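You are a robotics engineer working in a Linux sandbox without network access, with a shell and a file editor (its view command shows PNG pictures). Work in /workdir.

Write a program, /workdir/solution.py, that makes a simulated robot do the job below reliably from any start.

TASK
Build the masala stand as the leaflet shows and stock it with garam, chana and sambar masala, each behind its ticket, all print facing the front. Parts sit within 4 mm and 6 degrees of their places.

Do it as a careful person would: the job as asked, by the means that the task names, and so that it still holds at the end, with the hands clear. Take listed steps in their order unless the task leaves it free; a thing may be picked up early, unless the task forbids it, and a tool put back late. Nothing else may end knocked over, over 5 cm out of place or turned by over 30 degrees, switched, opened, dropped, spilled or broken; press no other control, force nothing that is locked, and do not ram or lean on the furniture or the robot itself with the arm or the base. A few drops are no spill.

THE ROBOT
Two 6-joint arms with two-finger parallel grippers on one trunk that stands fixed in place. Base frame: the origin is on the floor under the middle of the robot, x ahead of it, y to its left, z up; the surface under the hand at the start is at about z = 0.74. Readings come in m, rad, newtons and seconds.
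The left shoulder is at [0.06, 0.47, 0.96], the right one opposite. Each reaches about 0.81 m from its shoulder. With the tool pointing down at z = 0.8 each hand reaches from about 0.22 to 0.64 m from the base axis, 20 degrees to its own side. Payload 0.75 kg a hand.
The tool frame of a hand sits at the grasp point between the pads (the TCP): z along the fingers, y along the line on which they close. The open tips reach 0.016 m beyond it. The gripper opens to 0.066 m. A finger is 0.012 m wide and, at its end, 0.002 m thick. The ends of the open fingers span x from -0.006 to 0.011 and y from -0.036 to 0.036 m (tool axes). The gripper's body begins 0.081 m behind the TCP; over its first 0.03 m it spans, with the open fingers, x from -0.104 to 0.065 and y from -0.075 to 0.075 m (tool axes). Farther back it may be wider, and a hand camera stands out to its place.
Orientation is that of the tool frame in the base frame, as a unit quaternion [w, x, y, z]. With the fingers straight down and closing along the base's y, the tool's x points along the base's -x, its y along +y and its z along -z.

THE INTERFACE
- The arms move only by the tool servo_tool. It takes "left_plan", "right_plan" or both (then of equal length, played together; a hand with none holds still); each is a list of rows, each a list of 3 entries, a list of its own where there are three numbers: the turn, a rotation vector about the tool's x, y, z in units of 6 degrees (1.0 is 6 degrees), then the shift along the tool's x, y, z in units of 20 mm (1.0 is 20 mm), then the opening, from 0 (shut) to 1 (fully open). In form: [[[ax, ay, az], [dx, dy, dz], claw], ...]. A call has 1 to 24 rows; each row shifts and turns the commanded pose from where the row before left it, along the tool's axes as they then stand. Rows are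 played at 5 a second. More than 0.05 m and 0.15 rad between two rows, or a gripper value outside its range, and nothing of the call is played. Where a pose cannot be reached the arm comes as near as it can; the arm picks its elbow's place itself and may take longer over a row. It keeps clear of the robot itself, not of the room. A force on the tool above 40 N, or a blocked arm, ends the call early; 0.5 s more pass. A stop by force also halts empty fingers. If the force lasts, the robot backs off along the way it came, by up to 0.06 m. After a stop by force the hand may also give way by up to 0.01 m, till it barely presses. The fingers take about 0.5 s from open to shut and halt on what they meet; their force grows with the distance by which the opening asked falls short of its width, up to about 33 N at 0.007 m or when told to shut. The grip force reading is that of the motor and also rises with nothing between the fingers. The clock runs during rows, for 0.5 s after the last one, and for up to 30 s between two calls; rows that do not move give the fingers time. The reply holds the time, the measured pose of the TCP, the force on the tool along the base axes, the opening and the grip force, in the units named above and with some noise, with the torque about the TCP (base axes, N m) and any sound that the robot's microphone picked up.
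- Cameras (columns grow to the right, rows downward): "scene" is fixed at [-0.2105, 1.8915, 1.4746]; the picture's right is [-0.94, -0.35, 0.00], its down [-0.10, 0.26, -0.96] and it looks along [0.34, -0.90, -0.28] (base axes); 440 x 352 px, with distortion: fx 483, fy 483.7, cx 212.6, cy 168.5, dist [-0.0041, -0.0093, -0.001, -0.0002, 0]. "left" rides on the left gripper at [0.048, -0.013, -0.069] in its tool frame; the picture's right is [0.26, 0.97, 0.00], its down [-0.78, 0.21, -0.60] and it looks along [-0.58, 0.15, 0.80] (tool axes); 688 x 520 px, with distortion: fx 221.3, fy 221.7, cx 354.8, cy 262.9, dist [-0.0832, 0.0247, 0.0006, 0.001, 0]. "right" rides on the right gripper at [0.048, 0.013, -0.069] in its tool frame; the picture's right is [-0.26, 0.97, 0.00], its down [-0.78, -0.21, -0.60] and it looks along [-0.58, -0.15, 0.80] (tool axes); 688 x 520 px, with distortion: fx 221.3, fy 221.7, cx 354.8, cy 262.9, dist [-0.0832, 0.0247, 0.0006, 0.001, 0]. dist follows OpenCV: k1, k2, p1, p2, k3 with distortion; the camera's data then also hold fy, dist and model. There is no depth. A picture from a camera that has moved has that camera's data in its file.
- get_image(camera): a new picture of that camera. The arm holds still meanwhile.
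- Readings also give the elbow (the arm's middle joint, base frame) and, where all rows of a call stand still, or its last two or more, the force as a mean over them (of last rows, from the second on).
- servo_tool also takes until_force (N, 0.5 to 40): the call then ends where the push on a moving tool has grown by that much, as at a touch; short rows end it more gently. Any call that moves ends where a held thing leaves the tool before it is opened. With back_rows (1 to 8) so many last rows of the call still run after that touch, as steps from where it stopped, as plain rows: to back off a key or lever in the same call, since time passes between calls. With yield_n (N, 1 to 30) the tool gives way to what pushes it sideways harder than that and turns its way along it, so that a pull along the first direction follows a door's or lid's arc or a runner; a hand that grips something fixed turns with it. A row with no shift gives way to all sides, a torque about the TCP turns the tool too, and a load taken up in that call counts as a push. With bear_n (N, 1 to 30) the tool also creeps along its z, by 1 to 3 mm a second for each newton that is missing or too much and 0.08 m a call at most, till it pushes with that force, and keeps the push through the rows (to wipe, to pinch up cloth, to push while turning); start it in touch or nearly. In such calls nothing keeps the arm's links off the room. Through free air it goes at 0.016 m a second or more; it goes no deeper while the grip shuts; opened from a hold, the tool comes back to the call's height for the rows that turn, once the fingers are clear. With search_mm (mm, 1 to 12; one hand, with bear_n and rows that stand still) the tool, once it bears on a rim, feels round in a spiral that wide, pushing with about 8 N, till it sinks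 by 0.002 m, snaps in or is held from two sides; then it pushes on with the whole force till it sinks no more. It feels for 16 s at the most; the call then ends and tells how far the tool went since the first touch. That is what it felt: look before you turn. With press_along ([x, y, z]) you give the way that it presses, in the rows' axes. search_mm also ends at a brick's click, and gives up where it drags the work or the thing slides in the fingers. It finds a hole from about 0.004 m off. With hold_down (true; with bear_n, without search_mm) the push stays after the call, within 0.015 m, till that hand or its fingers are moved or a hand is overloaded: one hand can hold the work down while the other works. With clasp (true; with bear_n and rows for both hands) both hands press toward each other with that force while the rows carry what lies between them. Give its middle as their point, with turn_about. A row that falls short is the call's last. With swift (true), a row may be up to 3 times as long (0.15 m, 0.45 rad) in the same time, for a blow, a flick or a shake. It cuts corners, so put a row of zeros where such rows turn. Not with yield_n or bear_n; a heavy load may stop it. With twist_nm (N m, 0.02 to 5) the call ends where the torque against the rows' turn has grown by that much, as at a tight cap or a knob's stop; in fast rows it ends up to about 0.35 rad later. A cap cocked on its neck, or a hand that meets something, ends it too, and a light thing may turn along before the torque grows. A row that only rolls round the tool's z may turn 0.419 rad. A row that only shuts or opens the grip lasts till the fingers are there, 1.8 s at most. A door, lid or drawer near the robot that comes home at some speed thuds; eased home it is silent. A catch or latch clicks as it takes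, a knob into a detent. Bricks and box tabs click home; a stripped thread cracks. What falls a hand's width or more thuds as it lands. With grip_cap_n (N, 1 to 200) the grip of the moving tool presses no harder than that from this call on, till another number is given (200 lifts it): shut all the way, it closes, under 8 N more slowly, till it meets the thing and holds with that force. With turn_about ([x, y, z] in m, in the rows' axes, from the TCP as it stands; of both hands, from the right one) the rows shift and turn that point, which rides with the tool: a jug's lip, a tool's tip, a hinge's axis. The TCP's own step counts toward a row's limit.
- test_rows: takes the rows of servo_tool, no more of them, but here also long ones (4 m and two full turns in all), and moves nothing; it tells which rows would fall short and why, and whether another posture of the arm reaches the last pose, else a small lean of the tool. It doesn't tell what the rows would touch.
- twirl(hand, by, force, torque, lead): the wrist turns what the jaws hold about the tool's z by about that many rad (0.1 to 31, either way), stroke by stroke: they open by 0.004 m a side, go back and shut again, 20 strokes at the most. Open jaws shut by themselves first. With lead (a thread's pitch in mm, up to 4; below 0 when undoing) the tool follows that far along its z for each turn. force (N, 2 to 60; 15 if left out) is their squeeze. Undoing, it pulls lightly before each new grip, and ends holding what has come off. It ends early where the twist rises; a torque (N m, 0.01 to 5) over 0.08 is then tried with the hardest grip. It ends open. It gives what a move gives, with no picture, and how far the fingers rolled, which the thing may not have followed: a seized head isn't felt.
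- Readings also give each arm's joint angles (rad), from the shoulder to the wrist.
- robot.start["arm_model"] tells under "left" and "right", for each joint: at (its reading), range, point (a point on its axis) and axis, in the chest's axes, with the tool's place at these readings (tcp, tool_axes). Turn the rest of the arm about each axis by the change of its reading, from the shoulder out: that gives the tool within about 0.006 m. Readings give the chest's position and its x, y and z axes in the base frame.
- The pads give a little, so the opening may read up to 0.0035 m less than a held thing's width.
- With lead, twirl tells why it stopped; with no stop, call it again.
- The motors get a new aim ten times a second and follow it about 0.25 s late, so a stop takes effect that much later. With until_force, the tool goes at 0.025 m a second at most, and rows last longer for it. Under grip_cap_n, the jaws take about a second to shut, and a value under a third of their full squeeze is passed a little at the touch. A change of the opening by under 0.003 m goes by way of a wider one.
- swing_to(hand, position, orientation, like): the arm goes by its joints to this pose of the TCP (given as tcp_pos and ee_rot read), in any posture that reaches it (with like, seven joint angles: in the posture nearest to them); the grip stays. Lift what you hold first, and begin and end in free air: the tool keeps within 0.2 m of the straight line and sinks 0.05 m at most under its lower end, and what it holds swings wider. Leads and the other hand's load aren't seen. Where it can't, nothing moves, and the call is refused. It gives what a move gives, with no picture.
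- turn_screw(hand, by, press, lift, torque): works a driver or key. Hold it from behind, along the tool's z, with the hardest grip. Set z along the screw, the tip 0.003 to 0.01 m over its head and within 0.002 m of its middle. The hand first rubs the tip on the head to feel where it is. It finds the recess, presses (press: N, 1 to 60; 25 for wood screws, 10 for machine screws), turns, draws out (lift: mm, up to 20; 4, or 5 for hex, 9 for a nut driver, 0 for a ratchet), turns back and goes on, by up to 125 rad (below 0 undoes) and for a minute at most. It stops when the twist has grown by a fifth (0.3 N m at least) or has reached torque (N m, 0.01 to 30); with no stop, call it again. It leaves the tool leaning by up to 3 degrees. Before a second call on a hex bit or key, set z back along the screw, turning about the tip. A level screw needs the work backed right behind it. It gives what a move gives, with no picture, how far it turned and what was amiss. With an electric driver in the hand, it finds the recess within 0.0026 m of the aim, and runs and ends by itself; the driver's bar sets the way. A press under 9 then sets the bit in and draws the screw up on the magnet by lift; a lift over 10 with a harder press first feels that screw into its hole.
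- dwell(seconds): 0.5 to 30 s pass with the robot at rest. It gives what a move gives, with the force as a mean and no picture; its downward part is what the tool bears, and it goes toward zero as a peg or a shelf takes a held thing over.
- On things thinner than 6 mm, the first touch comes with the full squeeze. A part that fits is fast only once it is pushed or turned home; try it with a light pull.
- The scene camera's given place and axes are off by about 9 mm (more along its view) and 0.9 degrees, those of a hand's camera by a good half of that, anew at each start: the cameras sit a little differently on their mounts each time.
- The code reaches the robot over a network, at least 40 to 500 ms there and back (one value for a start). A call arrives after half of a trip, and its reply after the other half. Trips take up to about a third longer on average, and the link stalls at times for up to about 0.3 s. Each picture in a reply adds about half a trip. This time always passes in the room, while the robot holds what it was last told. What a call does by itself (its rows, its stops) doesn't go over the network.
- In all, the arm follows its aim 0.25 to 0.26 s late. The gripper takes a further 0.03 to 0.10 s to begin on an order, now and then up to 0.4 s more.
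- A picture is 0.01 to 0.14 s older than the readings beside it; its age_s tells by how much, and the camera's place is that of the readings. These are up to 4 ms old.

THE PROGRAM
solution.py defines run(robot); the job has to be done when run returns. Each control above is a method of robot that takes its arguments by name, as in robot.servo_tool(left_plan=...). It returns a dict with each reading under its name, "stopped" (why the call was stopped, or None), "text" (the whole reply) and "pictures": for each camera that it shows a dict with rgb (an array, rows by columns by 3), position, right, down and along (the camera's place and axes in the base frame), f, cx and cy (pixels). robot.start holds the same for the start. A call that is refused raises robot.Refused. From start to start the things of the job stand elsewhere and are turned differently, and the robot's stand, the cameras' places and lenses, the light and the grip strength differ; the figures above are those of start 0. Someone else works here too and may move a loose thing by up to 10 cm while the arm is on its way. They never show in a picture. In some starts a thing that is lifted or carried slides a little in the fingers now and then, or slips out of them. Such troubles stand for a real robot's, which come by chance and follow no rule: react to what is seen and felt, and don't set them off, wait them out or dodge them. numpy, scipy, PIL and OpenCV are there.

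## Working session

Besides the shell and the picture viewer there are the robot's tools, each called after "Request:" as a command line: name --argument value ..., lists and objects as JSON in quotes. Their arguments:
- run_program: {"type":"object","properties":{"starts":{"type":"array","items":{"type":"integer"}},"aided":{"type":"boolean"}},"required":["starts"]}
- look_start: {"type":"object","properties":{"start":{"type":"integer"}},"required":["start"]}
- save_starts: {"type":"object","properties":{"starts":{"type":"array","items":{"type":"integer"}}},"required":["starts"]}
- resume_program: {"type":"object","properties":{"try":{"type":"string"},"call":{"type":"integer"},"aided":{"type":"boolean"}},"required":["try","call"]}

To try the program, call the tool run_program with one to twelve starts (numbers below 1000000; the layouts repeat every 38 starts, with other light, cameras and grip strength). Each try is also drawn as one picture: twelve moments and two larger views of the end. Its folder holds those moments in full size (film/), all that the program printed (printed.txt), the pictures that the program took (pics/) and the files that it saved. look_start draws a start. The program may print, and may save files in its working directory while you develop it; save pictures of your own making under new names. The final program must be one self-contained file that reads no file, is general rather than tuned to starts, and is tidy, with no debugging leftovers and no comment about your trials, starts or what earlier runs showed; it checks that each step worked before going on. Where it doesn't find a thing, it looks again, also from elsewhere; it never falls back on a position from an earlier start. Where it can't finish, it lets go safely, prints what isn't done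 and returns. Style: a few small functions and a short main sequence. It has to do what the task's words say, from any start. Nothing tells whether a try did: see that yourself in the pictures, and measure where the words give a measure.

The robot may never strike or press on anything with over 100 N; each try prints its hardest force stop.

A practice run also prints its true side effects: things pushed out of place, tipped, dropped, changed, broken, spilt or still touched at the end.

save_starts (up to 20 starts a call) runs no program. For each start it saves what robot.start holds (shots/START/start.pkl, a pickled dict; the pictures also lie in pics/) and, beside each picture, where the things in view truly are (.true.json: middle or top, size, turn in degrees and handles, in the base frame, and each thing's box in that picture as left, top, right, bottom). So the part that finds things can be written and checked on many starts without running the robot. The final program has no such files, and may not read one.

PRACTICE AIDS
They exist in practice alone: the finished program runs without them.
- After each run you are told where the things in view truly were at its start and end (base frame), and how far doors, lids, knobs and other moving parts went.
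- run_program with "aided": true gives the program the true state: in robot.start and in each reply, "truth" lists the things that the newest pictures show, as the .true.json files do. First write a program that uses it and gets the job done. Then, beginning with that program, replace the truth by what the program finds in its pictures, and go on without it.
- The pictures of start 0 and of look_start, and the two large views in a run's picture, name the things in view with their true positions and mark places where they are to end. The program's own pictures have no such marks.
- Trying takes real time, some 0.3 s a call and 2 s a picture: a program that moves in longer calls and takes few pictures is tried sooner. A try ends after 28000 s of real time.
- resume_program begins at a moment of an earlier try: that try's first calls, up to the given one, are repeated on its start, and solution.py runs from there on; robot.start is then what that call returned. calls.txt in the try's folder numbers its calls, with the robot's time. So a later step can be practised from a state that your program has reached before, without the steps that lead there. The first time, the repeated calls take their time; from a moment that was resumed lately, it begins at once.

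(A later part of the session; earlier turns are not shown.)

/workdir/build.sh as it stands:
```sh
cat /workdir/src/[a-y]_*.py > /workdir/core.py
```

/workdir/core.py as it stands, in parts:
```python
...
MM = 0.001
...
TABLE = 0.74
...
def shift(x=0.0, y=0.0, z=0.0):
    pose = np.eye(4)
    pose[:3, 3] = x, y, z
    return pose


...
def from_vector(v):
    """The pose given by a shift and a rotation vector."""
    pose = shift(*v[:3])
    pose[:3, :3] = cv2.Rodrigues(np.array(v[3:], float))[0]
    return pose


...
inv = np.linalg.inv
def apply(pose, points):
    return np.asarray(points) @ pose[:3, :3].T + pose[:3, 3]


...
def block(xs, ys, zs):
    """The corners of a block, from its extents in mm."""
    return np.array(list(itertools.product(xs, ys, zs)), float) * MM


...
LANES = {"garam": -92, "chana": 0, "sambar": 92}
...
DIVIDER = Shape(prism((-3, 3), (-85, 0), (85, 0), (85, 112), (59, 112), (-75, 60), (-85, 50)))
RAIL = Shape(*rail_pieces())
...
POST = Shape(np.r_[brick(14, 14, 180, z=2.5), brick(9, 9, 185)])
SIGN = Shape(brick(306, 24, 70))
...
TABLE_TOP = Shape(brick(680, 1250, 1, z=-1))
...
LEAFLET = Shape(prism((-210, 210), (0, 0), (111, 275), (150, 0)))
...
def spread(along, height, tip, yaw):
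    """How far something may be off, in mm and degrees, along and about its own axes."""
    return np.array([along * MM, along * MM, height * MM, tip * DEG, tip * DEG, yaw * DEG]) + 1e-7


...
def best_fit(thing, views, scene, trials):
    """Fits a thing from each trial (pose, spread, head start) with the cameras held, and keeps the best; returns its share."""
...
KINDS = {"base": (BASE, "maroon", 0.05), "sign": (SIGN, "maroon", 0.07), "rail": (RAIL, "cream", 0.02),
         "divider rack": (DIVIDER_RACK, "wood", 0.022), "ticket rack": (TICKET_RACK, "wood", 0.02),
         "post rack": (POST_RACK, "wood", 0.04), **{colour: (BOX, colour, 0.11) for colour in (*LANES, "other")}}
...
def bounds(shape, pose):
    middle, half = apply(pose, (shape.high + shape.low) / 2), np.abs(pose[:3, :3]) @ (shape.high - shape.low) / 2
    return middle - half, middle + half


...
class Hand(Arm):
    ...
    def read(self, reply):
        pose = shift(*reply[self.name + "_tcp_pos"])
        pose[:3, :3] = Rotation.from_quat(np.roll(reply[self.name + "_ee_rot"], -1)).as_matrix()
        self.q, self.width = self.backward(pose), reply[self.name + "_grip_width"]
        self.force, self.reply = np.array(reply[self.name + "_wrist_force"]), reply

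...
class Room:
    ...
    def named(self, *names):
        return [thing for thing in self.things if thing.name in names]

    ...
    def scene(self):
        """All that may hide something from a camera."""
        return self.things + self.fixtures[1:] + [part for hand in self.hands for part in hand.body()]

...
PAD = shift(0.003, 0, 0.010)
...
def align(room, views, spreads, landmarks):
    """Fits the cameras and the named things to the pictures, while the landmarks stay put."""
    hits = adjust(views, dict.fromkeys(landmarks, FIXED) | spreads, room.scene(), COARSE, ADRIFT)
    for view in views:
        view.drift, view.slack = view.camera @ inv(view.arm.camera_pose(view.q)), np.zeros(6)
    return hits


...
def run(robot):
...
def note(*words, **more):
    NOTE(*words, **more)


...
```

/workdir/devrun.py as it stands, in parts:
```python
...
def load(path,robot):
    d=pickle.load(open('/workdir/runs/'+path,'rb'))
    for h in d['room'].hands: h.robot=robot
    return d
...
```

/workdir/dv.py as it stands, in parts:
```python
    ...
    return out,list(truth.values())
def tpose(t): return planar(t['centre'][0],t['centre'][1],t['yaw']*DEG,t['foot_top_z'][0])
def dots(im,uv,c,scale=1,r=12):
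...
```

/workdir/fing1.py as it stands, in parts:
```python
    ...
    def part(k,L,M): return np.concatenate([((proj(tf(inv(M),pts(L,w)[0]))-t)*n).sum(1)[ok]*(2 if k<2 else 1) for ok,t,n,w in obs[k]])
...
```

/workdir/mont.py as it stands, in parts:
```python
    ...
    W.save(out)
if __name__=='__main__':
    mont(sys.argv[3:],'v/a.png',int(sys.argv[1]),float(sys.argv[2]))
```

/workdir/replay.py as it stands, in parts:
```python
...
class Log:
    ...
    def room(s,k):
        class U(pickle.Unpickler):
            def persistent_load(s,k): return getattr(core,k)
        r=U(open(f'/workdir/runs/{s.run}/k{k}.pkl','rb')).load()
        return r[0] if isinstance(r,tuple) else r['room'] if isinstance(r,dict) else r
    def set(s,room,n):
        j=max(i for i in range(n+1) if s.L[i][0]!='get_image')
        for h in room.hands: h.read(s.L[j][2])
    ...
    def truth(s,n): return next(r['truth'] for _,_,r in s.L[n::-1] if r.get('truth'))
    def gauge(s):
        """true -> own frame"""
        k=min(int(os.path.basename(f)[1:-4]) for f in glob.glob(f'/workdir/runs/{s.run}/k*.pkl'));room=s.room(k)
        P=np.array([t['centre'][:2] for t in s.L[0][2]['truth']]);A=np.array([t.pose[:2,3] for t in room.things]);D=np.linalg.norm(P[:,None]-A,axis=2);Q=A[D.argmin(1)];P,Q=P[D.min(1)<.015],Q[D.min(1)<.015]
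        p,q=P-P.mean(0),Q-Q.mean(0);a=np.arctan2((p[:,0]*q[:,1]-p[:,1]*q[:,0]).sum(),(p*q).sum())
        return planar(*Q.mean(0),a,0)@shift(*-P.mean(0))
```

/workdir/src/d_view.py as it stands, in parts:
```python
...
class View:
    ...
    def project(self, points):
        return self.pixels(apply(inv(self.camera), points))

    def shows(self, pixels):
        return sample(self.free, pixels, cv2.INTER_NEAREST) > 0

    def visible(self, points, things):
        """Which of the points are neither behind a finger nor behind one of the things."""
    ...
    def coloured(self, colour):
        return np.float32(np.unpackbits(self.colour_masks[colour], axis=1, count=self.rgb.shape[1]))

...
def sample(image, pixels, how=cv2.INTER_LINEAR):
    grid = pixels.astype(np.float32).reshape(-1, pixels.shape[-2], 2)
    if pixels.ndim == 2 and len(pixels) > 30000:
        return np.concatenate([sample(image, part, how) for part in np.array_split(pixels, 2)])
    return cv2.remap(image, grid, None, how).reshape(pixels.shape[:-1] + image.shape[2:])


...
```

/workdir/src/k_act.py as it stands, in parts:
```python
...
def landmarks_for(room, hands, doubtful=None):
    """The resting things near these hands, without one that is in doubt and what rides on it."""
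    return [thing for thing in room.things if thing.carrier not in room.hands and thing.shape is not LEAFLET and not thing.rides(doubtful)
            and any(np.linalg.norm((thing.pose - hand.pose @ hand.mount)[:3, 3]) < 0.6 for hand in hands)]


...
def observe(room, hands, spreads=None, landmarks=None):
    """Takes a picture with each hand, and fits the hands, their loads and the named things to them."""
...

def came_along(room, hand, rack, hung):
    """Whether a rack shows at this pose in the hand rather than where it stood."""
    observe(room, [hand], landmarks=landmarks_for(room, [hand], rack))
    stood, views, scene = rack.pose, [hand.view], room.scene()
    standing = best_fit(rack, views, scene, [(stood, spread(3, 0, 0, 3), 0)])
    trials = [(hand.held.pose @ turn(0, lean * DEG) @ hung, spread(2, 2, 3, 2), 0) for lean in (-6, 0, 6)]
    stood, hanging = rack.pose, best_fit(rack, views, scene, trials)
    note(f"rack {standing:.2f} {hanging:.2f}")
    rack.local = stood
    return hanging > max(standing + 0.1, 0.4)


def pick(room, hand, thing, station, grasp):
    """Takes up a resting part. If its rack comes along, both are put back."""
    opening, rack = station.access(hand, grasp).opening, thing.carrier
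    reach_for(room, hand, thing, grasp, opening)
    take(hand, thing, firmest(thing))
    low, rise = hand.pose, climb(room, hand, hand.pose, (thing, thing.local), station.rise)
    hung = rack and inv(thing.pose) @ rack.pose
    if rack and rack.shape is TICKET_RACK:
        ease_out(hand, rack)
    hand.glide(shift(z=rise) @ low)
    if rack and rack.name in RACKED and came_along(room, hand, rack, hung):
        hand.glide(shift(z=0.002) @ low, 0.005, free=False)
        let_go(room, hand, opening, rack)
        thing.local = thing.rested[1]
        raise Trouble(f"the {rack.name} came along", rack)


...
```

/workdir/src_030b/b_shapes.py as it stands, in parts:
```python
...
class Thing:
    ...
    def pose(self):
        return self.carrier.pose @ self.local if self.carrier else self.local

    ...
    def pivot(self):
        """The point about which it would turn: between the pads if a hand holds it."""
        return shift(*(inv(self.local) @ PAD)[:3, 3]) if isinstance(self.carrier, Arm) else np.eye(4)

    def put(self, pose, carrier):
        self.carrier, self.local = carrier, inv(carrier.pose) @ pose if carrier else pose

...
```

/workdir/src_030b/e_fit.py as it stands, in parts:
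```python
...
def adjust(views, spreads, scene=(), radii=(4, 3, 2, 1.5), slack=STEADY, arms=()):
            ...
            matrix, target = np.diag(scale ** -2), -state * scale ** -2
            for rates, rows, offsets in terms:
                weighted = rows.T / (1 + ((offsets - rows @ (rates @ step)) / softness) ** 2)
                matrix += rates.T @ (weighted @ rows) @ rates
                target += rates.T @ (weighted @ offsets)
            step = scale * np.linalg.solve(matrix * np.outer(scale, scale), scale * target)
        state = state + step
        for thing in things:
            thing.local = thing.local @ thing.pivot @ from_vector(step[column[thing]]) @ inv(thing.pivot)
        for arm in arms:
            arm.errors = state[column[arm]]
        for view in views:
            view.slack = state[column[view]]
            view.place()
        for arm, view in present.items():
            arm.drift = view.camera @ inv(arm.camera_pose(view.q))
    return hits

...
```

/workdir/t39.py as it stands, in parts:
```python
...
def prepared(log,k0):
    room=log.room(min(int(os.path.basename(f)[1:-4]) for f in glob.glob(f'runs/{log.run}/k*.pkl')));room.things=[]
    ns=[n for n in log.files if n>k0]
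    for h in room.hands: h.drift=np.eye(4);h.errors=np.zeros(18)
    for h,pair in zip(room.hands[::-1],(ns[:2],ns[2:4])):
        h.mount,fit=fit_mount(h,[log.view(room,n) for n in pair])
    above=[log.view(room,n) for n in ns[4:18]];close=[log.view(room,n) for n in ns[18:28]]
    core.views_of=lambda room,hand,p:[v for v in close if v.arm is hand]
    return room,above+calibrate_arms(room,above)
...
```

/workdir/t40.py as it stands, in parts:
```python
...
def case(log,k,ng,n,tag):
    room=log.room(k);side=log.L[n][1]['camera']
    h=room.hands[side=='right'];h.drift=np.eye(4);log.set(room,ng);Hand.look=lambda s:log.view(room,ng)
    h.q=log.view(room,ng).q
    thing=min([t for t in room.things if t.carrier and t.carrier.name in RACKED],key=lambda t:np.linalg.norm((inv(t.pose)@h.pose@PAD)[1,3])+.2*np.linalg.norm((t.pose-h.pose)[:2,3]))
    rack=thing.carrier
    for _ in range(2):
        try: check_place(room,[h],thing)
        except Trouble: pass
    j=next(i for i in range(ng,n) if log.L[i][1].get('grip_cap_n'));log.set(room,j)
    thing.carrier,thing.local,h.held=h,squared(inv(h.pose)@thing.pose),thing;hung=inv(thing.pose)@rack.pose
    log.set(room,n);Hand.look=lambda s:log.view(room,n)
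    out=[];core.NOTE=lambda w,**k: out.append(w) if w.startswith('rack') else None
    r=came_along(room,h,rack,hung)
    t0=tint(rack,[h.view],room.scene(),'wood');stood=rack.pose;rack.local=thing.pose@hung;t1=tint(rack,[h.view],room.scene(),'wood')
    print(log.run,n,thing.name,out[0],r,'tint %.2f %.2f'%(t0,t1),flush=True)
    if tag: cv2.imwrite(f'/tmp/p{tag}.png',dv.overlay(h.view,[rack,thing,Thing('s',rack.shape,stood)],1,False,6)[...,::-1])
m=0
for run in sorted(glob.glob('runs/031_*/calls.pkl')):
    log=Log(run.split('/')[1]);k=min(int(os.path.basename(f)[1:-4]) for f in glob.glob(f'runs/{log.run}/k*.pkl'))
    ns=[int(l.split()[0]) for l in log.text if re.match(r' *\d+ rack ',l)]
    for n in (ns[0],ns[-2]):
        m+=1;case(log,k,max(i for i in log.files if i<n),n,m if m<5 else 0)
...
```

View /workdir/v/a.png

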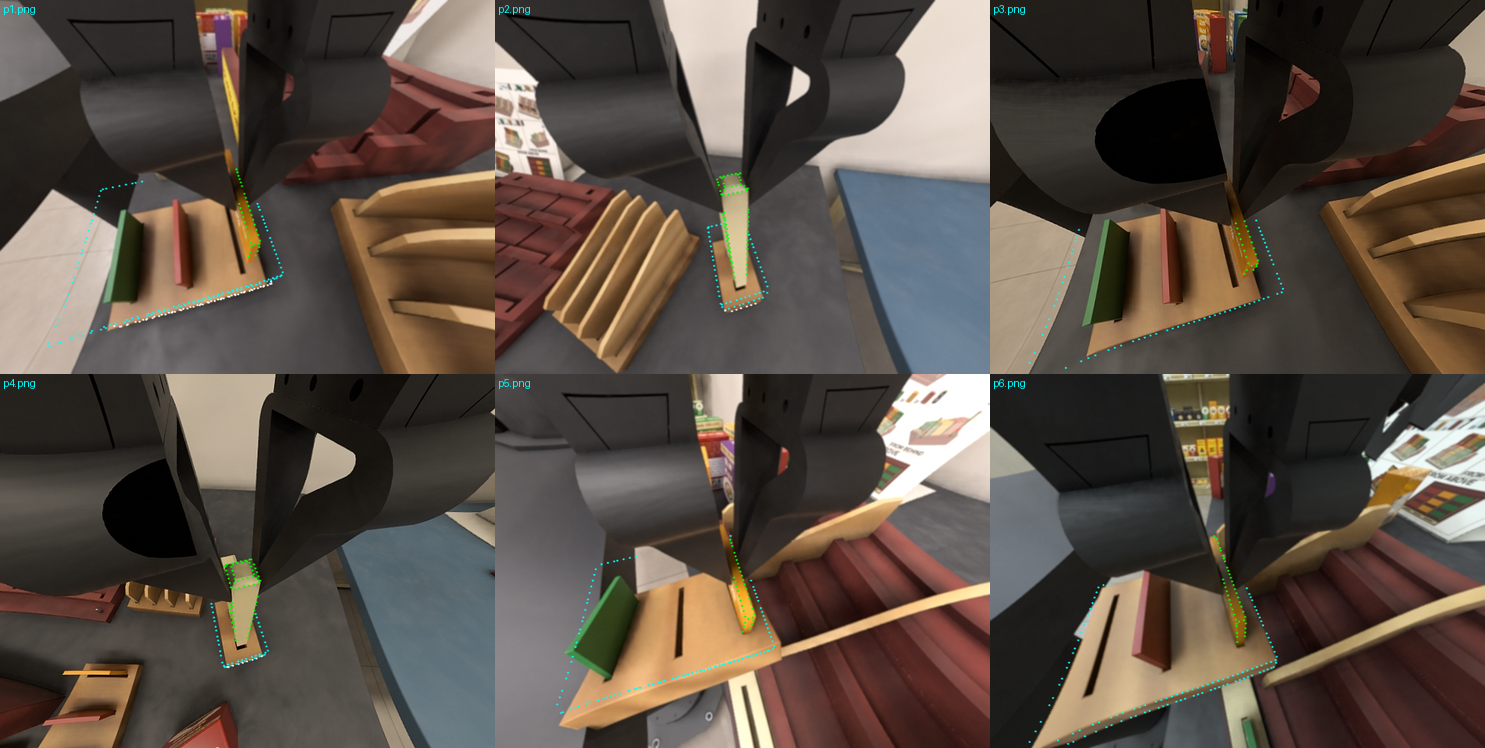

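```bash
cd /workdir; python - <<'E'
p='src/k_act.py';s=open(p).read()
a=s.index('def came_along(');b=s.index('def pick(')
s=s[:a]+'''def came_along(room, hand, rack, hung):
    """Whether wood shows where the rack would be if it hung on the held part, and where otherwise the table would show."""
    observe(room, [hand], landmarks=landmarks_for(room, [hand], rack))
    view, line = hand.view, np.linspace(-0.9, 0.9, 15)
    eye = view.camera[:3, 3]
    rays = apply(hand.held.pose @ hung, block(line, line, [1]) / MM * rack.shape.high) - eye
    ground = eye + rays * (TABLE - eye[2]) / rays[:, 2:].clip(None, -0.01)
    wood = sample(view.coloured("wood"), view.project(ground))[view.visible(ground, room.scene())]
    note(f"rack {wood.sum() / (len(wood) + 10):.2f} {len(wood)}")
    return wood.sum() > 0.4 * (len(wood) + 10)


'''+s[b:]
open(p,'w').write(s)
s=open('t40.py').read()
s=s.replace("for n in (ns[0],ns[-2])","for n in ns").replace("    t0=tint","    #t0=tint").replace(",'tint %.2f %.2f'%(t0,t1)","").replace("    if tag:","    if 0:").replace("print(log.run,n,thing.name,out[0],r,flush=True)","print(log.run[9:],thing.name[-6:],out[0][5:],end='; ')")
open('t40.py','w').write(s)
E
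sh build.sh; OMP_NUM_THREADS=1 python t40.py
```

```text
106 ticket 0.04 71; 106 post 0.21 51; 106 ticket 0.06 37; 114 ticket 0.01 40; 114 ivider 0.04 9; 114 post 0.02 19; 114 ticket 0.29 20; 118 ticket 0.04 35; 118 ivider 0.05 9; 118 post 0.17 20; 118 ticket 0.00 30; 119 ticket 0.05 38; 119 ivider 0.04 7; 119 post 0.00 55; 119 ticket 0.19 4; 124 ticket 0.00 66; 124 ivider 0.01 3; 124 post 0.11 55; 124 ticket 0.00 29; 125 ticket 0.01 54; 125 ivider 0.00 8; 125 post 0.01 42; 125 ticket 0.02 13; 128 ticket 0.00 52; 128 ivider 0.09 10; 128 post 0.06 49; 128 ticket 0.00 34; 77 ticket 0.01 45; 77 ivider 0.02 8; 77 post 0.02 51; 77 ticket 0.00 26; 106 ticket 0.26 81; 77 ticket 0.67 140; 
```

```bash
cd /workdir; python - <<'E'
p='src/k_act.py';s=open(p).read()
a=s.index('def came_along(');b=s.index('def pick(')
s=s[:a]+'''def came_along(room, hand, rack, hung):
    """Whether something hides the table just where the rack would be if it hung on the held part."""
    observe(room, [hand], landmarks=landmarks_for(room, [hand], rack))
    view, line = hand.view, np.linspace(-0.9, 0.9, 15)
    eye = view.camera[:3, 3]
    rays = apply(hand.held.pose @ hung, block(line, line, [1]) / MM * rack.shape.high) - eye
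    ground = eye + rays * (TABLE - eye[2]) / rays[:, 2:].clip(None, -0.01)
    clear = view.visible(ground, room.scene()) & (np.abs(apply(inv(room.table.pose), ground)) < TABLE_TOP.high + (0, 0, 1)).all(1)
    hidden = 1 - sample(view.coloured("table"), view.project(ground))[clear]
    note(f"rack {hidden.sum() / (len(hidden) + 10):.2f} {len(hidden)}")
    return hidden.sum() > 0.5 * (len(hidden) + 10)


'''+s[b:]
open(p,'w').write(s)
E
sh build.sh; OMP_NUM_THREADS=1 python t40.py
```

```text
106 ticket 0.24 33; 106 post 0.23 51; 106 ticket 0.51 37; 114 ticket 0.21 40; 114 ivider 0.04 9; 114 post 0.08 19; 114 ticket 0.54 20; 118 ticket 0.04 35; 118 ivider 0.07 9; 118 post 0.29 20; 118 ticket 0.00 30; 119 ticket 0.36 23; 119 ivider 0.05 7; 119 post 0.01 55; 119 ticket 0.19 4; 124 ticket 0.03 50; 124 ivider 0.01 3; 124 post 0.12 55; 124 ticket 0.00 29; 125 ticket 0.06 40; 125 ivider 0.00 8; 125 post 0.04 42; 125 ticket 0.04 13; 128 ticket 0.27 29; 128 ivider 0.09 10; 128 post 0.14 49; 128 ticket 0.00 34; 77 ticket 0.05 41; 77 ivider 0.07 8; 77 post 0.11 51; 77 ticket 0.00 26; 106 ticket 0.47 9; 77 ticket 0.68 21; 
```

```bash
cd /workdir; python - <<'E'
p='src/k_act.py';s=open(p).read()
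a=s.index('    clear = view.visible(ground');b=s.index('def pick(')
s=s[:a]+'''    coloured = np.max([view.coloured(colour) for colour in ("wood", *LANES)], 0)
    hidden = sample(coloured, view.project(ground))[view.visible(ground, room.scene())]
    note(f"rack {hidden.sum() / (len(hidden) + 10):.2f} {len(hidden)}")
    return hidden.sum() > 0.45 * (len(hidden) + 10)


'''+s[b:]
open(p,'w').write(s)
E
sh build.sh; OMP_NUM_THREADS=1 python t40.py
```

```text
106 ticket 0.07 71; 106 post 0.21 51; 106 ticket 0.39 37; 114 ticket 0.01 40; 114 ivider 0.04 9; 114 post 0.02 19; 114 ticket 0.53 20; 118 ticket 0.04 35; 118 ivider 0.05 9; 118 post 0.17 20; 118 ticket 0.00 30; 119 ticket 0.07 38; 119 ivider 0.04 7; 119 post 0.00 55; 119 ticket 0.19 4; 124 ticket 0.01 66; 124 ivider 0.01 3; 124 post 0.11 55; 124 ticket 0.00 29; 125 ticket 0.01 54; 125 ivider 0.00 8; 125 post 0.01 42; 125 ticket 0.02 13; 128 ticket 0.06 52; 128 ivider 0.09 10; 128 post 0.06 49; 128 ticket 0.00 34; 77 ticket 0.03 45; 77 ivider 0.02 8; 77 post 0.02 51; 77 ticket 0.00 26; 106 ticket 0.26 81; 77 ticket 0.67 140; 
```

```bash
cd /workdir; python - <<'E'
p='src/k_act.py';s=open(p).read()
a=s.index('    coloured = np.max(');b=s.index('def pick(')
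s=s[:a]+'''    wood = sample(view.coloured("wood"), view.project(ground))[view.visible(ground, room.scene())]
    note(f"rack {wood.sum() / (len(wood) + 10):.2f} {len(wood)}")
    return wood.sum() > 0.36 * (len(wood) + 10)


'''+s[b:]
s=s.replace("Whether something hides the table just where the rack would be if it hung on the held part.","Whether wood shows in place of the table just where the rack would be if it hung on the held part.")
open(p,'w').write(s)
p='src/b_shapes.py';s=open(p).read()
s=s.replace('''        """The point about which it would turn: between the pads if a hand holds it."""
        return shift(*(inv(self.local) @ PAD)[:3, 3]) if isinstance(self.carrier, Arm) else np.eye(4)
''','''        """The frame in which it would slide and turn: that of the pads if a hand holds it, else a level one."""
        return inv(self.local) @ PAD if isinstance(self.carrier, Arm) else inv(self.pose) @ shift(*self.pose[:3, 3])
''')
open(p,'w').write(s)
p='src/e_fit.py';s=open(p).read()
s=s.replace('''            thing.local = thing.local @ thing.pivot @ from_vector(step[column[thing]]) @ inv(thing.pivot)
''','''            thing.local = thing.local @ thing.pivot @ from_vector(step[column[thing]]) @ inv(thing.pivot)
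''')
open(p,'w').write(s)
E
cat > t41.py <<'E'
"""the drop cases"""
from replay import *
import dv
np.set_printoptions(precision=1,suppress=True,linewidth=200)
WORD={'divider':'divider','rail':'rail','post':'post','sign':'sign','ticket':'price'}
def cases():
    for f in sorted(glob.glob('runs/031_*/calls.pkl')):
        log=Log(f.split('/')[1])
        for l in log.text:
            if ' DROP ' in l: yield log,int(l.split()[0]),int(l.split()[1])
    yield Log('029_start74'),77,105
    yield Log('030_start89'),177,204
def setup(log,k0,k1):
    if log.run[:3]=='031':
        class U(pickle.Unpickler):
            def persistent_load(s,k): return getattr(core,k)
        room=U(open(f'runs/{log.run}/d{k0}.pkl','rb')).load();thing=next(t for t in room.things if t.name[-1]=='?');thing.name=thing.name[:-1]
    else:
        room=log.room(66 if k0==77 else 164);side=room.hands[1];log.set(room,k0-1)
        thing=min(room.named('sign' if k0==77 else 'divider'),key=lambda t:np.linalg.norm((t.pose-side.pose)[:2,3]))
        thing.rested=thing.carrier,thing.local;thing.put(shift(-.02*(k0>77),0,.05)@thing.pose,None)
    for h in room.hands: h.drift=np.eye(4)
    views=[log.view(room,n) for n in log.files if k0<n<=k1]
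    for h in room.hands: h.q=h.q.copy()
    w=WORD.get(thing.name.split()[-1],thing.name);G=log.gauge()
    T=[t for n in log.files if k0<n<=k1 for t in log.truth(n) if w in t['name']]
    known=[apply(t.pose,(t.shape.low+t.shape.high)/2) for t in room.things if t is not thing]
    T=[t for t in T if min(np.linalg.norm(apply(G,t['centre'])-k) for k in known)>.012]
    t=min(T,key=lambda t:np.linalg.norm(apply(G,t['centre'])[:2]-thing.pose[:2,3]),default=None)
    return room,thing,views,t and dict(t,centre=apply(G,t['centre']))
if __name__=='__main__':
    m=0
    for log,k0,k1 in cases():
        room,thing,views,t=setup(log,k0,k1)
        if not t or t['tilt']>2:
            print(log.run,k0,thing.name,len(views),t and((t['centre']-thing.pose[:3,3])*1e3,t['tilt'],t['foot_top_z']))
            if t and m<12:
                v=min(views,key=lambda v:np.linalg.norm(v.camera[:3,3]-t['centre'])+(not v.visible(t['centre'][None]+(0,0,.02),[])[0]));u=v.project(t['centre']).astype(int).clip(110,400)
                cv2.imwrite(f'/tmp/p{m:02d}.png',cv2.resize(v.rgb[u[1]-80:u[1]+80,u[0]-110:u[0]+110,::-1],None,fx=2,fy=2));m+=1
E
sh build.sh; OMP_NUM_THREADS=1 python t41.py; python mont.py 4 0.85 /tmp/p[01]?.png
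```

```text
031_start106 409 chana ticket 10 (array([ 35.5,  -3.7, -44.9]), 90, [0.74, 0.744])
031_start106 487 divider 8 (array([-2. , -2.7, 10.9]), 3, [0.746, 0.858])
031_start114 120 chana 10 None
031_start118 121 chana 8 None
031_start118 154 divider 10 (array([-3.9, -1.1, 10.6]), 3, [0.746, 0.858])
031_start119 82 chana ticket 10 (array([-18.7,  -0.7, -30.5]), 90, [0.76, 0.764])
031_start119 122 garam 10 None
031_start119 205 post 8 (array([-5.8,  0.9, 33.2]), 4, [0.746, 0.931])
031_start119 275 sambar ticket 10 (array([ -2.4,   0.3, -18.3]), 3, [0.746, 0.788])
031_start124 80 chana ticket 10 (array([-18.6,  -4.6, -17.9]), 77, [0.759, 0.773])
031_start124 120 chana 8 None
031_start124 193 post 8 (array([-7.1, -2.4, 36.1]), 4, [0.746, 0.931])
031_start125 155 divider 9 (array([-0.1,  4.6, 13.1]), 5, [0.746, 0.858])
031_start128 120 sambar 8 None
031_start128 262 sambar ticket 10 (array([ 13.5,  -2.3, -20.8]), 90, [0.76, 0.764])
031_start77 117 sambar 8 (array([ -56.6,  -10.2, -117.9]), 90, [0.74, 0.778])
031_start77 265 sambar ticket 10 (array([ -7.9,  -2.9, -19.7]), 90, [0.76, 0.764])
029_start74 77 sign 10 (array([ 26.7,  -2. , -23. ]), 62, [0.74, 0.794])
030_start89 177 divider 10 (array([25.9, -7.2, 14. ]), 10, [0.746, 0.874])
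```

View /workdir/v/a.png

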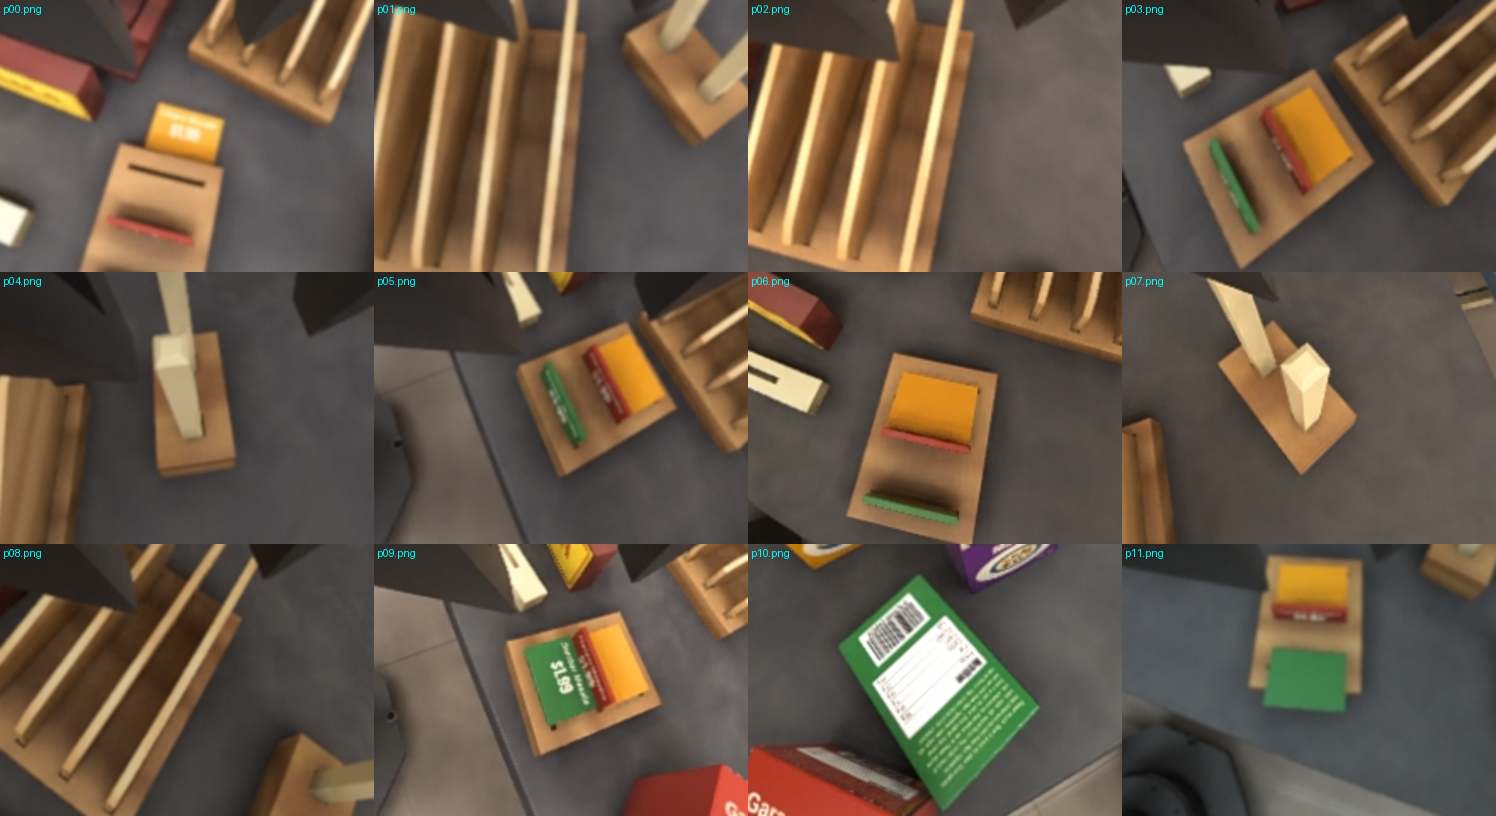

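```bash
cd /workdir; cat > src/ff_trace.py <<'E'
# ---------------------------------------------------------------- finding a part that has fallen

VOXEL = 0.003
LOOSE = spread(3, 3, 3, 3)
PART_COLOURS = {DIVIDER: ["wood"], POST: ["cream"], RAIL: ["cream"], SIGN: ["maroon", "chana"]}


def colours_of(thing):
    word = thing.name.split()[0]
    return PART_COLOURS.get(thing.shape) or [KINDS[thing.name][1] if thing.name in KINDS else word]


def silhouette(view, things):
    mask = np.zeros(view.free.shape, np.uint8)
    for thing in things:
        for piece in thing.shape.pieces:
            corners = apply(inv(view.camera) @ thing.pose, piece)
            if corners[:, 2].min() > 0.02:
                cv2.fillConvexPoly(mask, cv2.convexHull(view.pixels(corners).round().astype(np.int32)), 1)
    return cv2.dilate(mask, np.ones((3, 3))) > 0


def evidence(thing, view, others):
    """For each pixel, how far it speaks for the part being seen there, or below zero against it."""
    own = cv2.morphologyEx(np.max([view.coloured(colour) for colour in colours_of(thing)], 0), cv2.MORPH_CLOSE, np.ones((5, 5))) > 0
    alike = silhouette(view, [other for other in others if set(colours_of(other)) & set(colours_of(thing))])
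    return np.float32(np.select([own & alike, own, silhouette(view, others), view.coloured("table") > 0], [0.25, 1, -0.3, -1], 0.1)) * view.free


def likely_places(thing, views, others, near):
    """Rates the cells of a block of space about a point for being inside the part; returns the ratings and the block's corner."""
    reach = 0.14 + thing.shape.high[0]
    corner = np.array([near[0] - reach, near[1] - reach, TABLE])
    cells = np.float32(corner + VOXEL * (np.moveaxis(np.mgrid[:2 * reach / VOXEL, :2 * reach / VOXEL, :0.22 / VOXEL], 0, -1) + 0.5))
    rating, sights = np.zeros((2, *cells.shape[:3]), np.float32)
    for view in views:
        image = evidence(thing, view, others)
        for k, layer in enumerate(cells):
            pixels = view.project(layer)
            rating[k] += sample(image, pixels)
            sights[k] += view.shows(pixels)
    rating /= sights + 2
    for other in others:
        low, high = (((end - corner) / VOXEL).astype(int).clip(0) for end in bounds(other.shape, other.pose))
        for k in range(low[0], min(high[0] + 1, len(cells))):
            part = k, slice(low[1], high[1] + 1), slice(low[2], high[2] + 1)
            gaps = other.shape.gaps(apply(inv(other.pose), cells[part].reshape(-1, 3)))
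            rating[part][(gaps.min(1) < -0.0005).reshape(rating[part].shape)] = -1
    return np.pad(rating[1:-1, 1:-1, :-1], ((1, 1), (1, 1), (0, 1)), constant_values=-1), corner


def likely_poses(thing, rating, corner):
    """Poses at which the part fills the best rated cells, no two alike, best first. Many tries each climb at random."""
    shape, count = thing.shape, 500
    middle = (shape.low + shape.high) / 2
    points = np.random.uniform(shape.low, shape.high, (400, 3))
    points = np.float32((points[shape.gaps(points).min(1) < 0][:90] - middle) * 1.03)

    def merit(places, turns):
        cells = np.floor(((places - corner)[:, :, None] + turns.as_matrix() @ points.T) / VOXEL).astype(int)
        return rating[tuple(cells[:, k].clip(-1, size - 1) for k, size in enumerate(rating.shape))].mean(1)

    best = np.argsort(-ndimage.gaussian_filter(rating, 1.5), axis=None)[:6000]
    places = corner + VOXEL * (np.c_[np.unravel_index(np.random.choice(best, 40 * count), rating.shape)] + 0.5)
    turns = Rotation.random(len(places))
    near = Rotation.from_rotvec(np.random.randn(len(places), 3) * (1, 0.1, 0.1) * np.random.rand(len(places), 1) * 2)
    turns = Rotation.concatenate([turns[::2], Rotation.from_matrix(thing.pose[:3, :3]) * near[::2]])
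    keep = np.argsort(-merit(places, turns))[:count]
    places, turns = places[keep], turns[keep]
    merits = merit(places, turns)
    for size in np.geomspace(0.015, 0.001, 260):
        step = size * np.random.randn(2, count, 3) * (np.random.rand(2, count, 3) < 0.4)
        new_places, new_turns = places + turns.apply(step[0]), turns * Rotation.from_rotvec(step[1] / arms_of(points))
        better = (new_merits := merit(new_places, new_turns)) > merits
        places[better], merits[better], turns[better] = new_places[better], new_merits[better], new_turns[better]
    kept = []
    for k in np.argsort(-merits):
        pose = shift(*places[k]) @ from_vector(np.r_[0, 0, 0, turns[k].as_rotvec()]) @ shift(*-middle)
        if all(mismatch(shape, pose, other) > 0.006 for _, other in kept):
            kept.append((merits[k], pose))
            if len(kept) == 10:
                break
    return kept


def arms_of(points):
    return np.sqrt((points ** 2).sum(1).mean() - (points ** 2).mean(0)) * 2


def mismatch(shape, one, other):
    """How far the corners of a shape at one pose lie from those at another."""
    return np.linalg.norm(apply(one, shape.corners)[:, None] - apply(other, shape.corners), axis=2).min(1).max()
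E
cat > t42.py <<'E'
from t41 import *
import time
sel=sys.argv[1:]
for i,(log,k0,k1) in enumerate(cases()):
    if sel[0] in('even','odd') and i%2!=(sel[0]=='odd'): continue
    if sel[0] not in('even','odd') and f'{log.run[9:]}:{k0}' not in sel: continue
    room,thing,views,t=setup(log,k0,k1);t0=time.time()
    others=[o for o in room.things if o is not thing and o.shape is not LEAFLET]
    align(room,views,{},others)
    rating,corner=likely_places(thing,views,others,thing.pose[:3,3]);t1=time.time()
    P=likely_poses(thing,rating,corner);t2=time.time();out=[]
    for m,p in P:
        fit=best_fit(thing,views,room.things,[(p,LOOSE,0)]);c=apply(thing.pose,(thing.shape.low+thing.shape.high)/2)
        out.append(f'{m:.2f}/{fit:.2f}/'+(f'{np.linalg.norm(c-t["centre"])*1e3:.0f}' if t else '?'))
    print(f'{log.run[9:]}:{k0}',thing.name[-6:],t and t['tilt'],' '.join(out[:7]),f'{t1-t0:.0f}+{t2-t1:.0f}+{time.time()-t2:.0f}s',flush=True)
E
sh build.sh; OMP_NUM_THREADS=1 python t42.py 74:77 89:177 106:409 119:82 77:117 119:205 124:80
```

```text
Traceback (most recent call last):
  File "/workdir/t42.py", line 10, in <module>
    rating,corner=likely_places(thing,views,others,thing.pose[:3,3]);t1=time.time()
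                  ^^^^^^^^^^^^^
NameError: name 'likely_places' is not defined
```

```bash
cd /workdir; ls; wc -l src/*; cat build.sh
```

```text
M0.pkl
__pycache__
an6.py
an9.py
ba0.py
base5.pkl
base5b.pkl
base5c.pkl
build.sh
c5.npy
cal.py
cal15r.pkl
changes.py
core.py
core_030.py
dev.py
devrun.py
dig.sh
drive_full.py
dv.py
f0.txt
f1.txt
fake.py
fing.pkl
fing0.py
fing1.py
fitbase.py
kin.py
lay.py
lines.sh
mont.py
mounts.pkl
o1.txt
o2.txt
pics
redo.py
replay.py
rooms
runs
shots
shp.py
solution.py
src
src_028
src_029
src_030b
start0
t1.py
t10.py
t11.py
t12.py
t13.py
t14.py
t15.py
t16.py
t17.py
t18.py
t19.py
t2.py
t20.py
t21.py
t22.py
t23.py
t24.py
t25.py
t26.py
t27.py
t28.py
t29.py
t3.py
t30.py
t31.py
t31_all.txt
t32.py
t33.py
t34.py
t35.py
t36.py
t37.py
t38.py
t39.py
t4.py
t40.py
t41.py
t42.py
t5.py
t6.py
t7.py
t8.py
t9.py
tab.py
v
vis.py
    85 src/a_geometry.py
   123 src/b_shapes.py
    83 src/c_arm.py
   172 src/d_view.py
   121 src/e_fit.py
   142 src/f_find.py
    92 src/ff_trace.py
   195 src/g_hand.py
   217 src/h_room.py
   168 src/i_plan.py
   194 src/j_stand.py
   303 src/k_act.py
    95 src/l_seat.py
    80 src/m_job.py
     6 src/y_dev.py
  2076 total
cat /workdir/src/[a-y]_*.py > /workdir/core.py
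```

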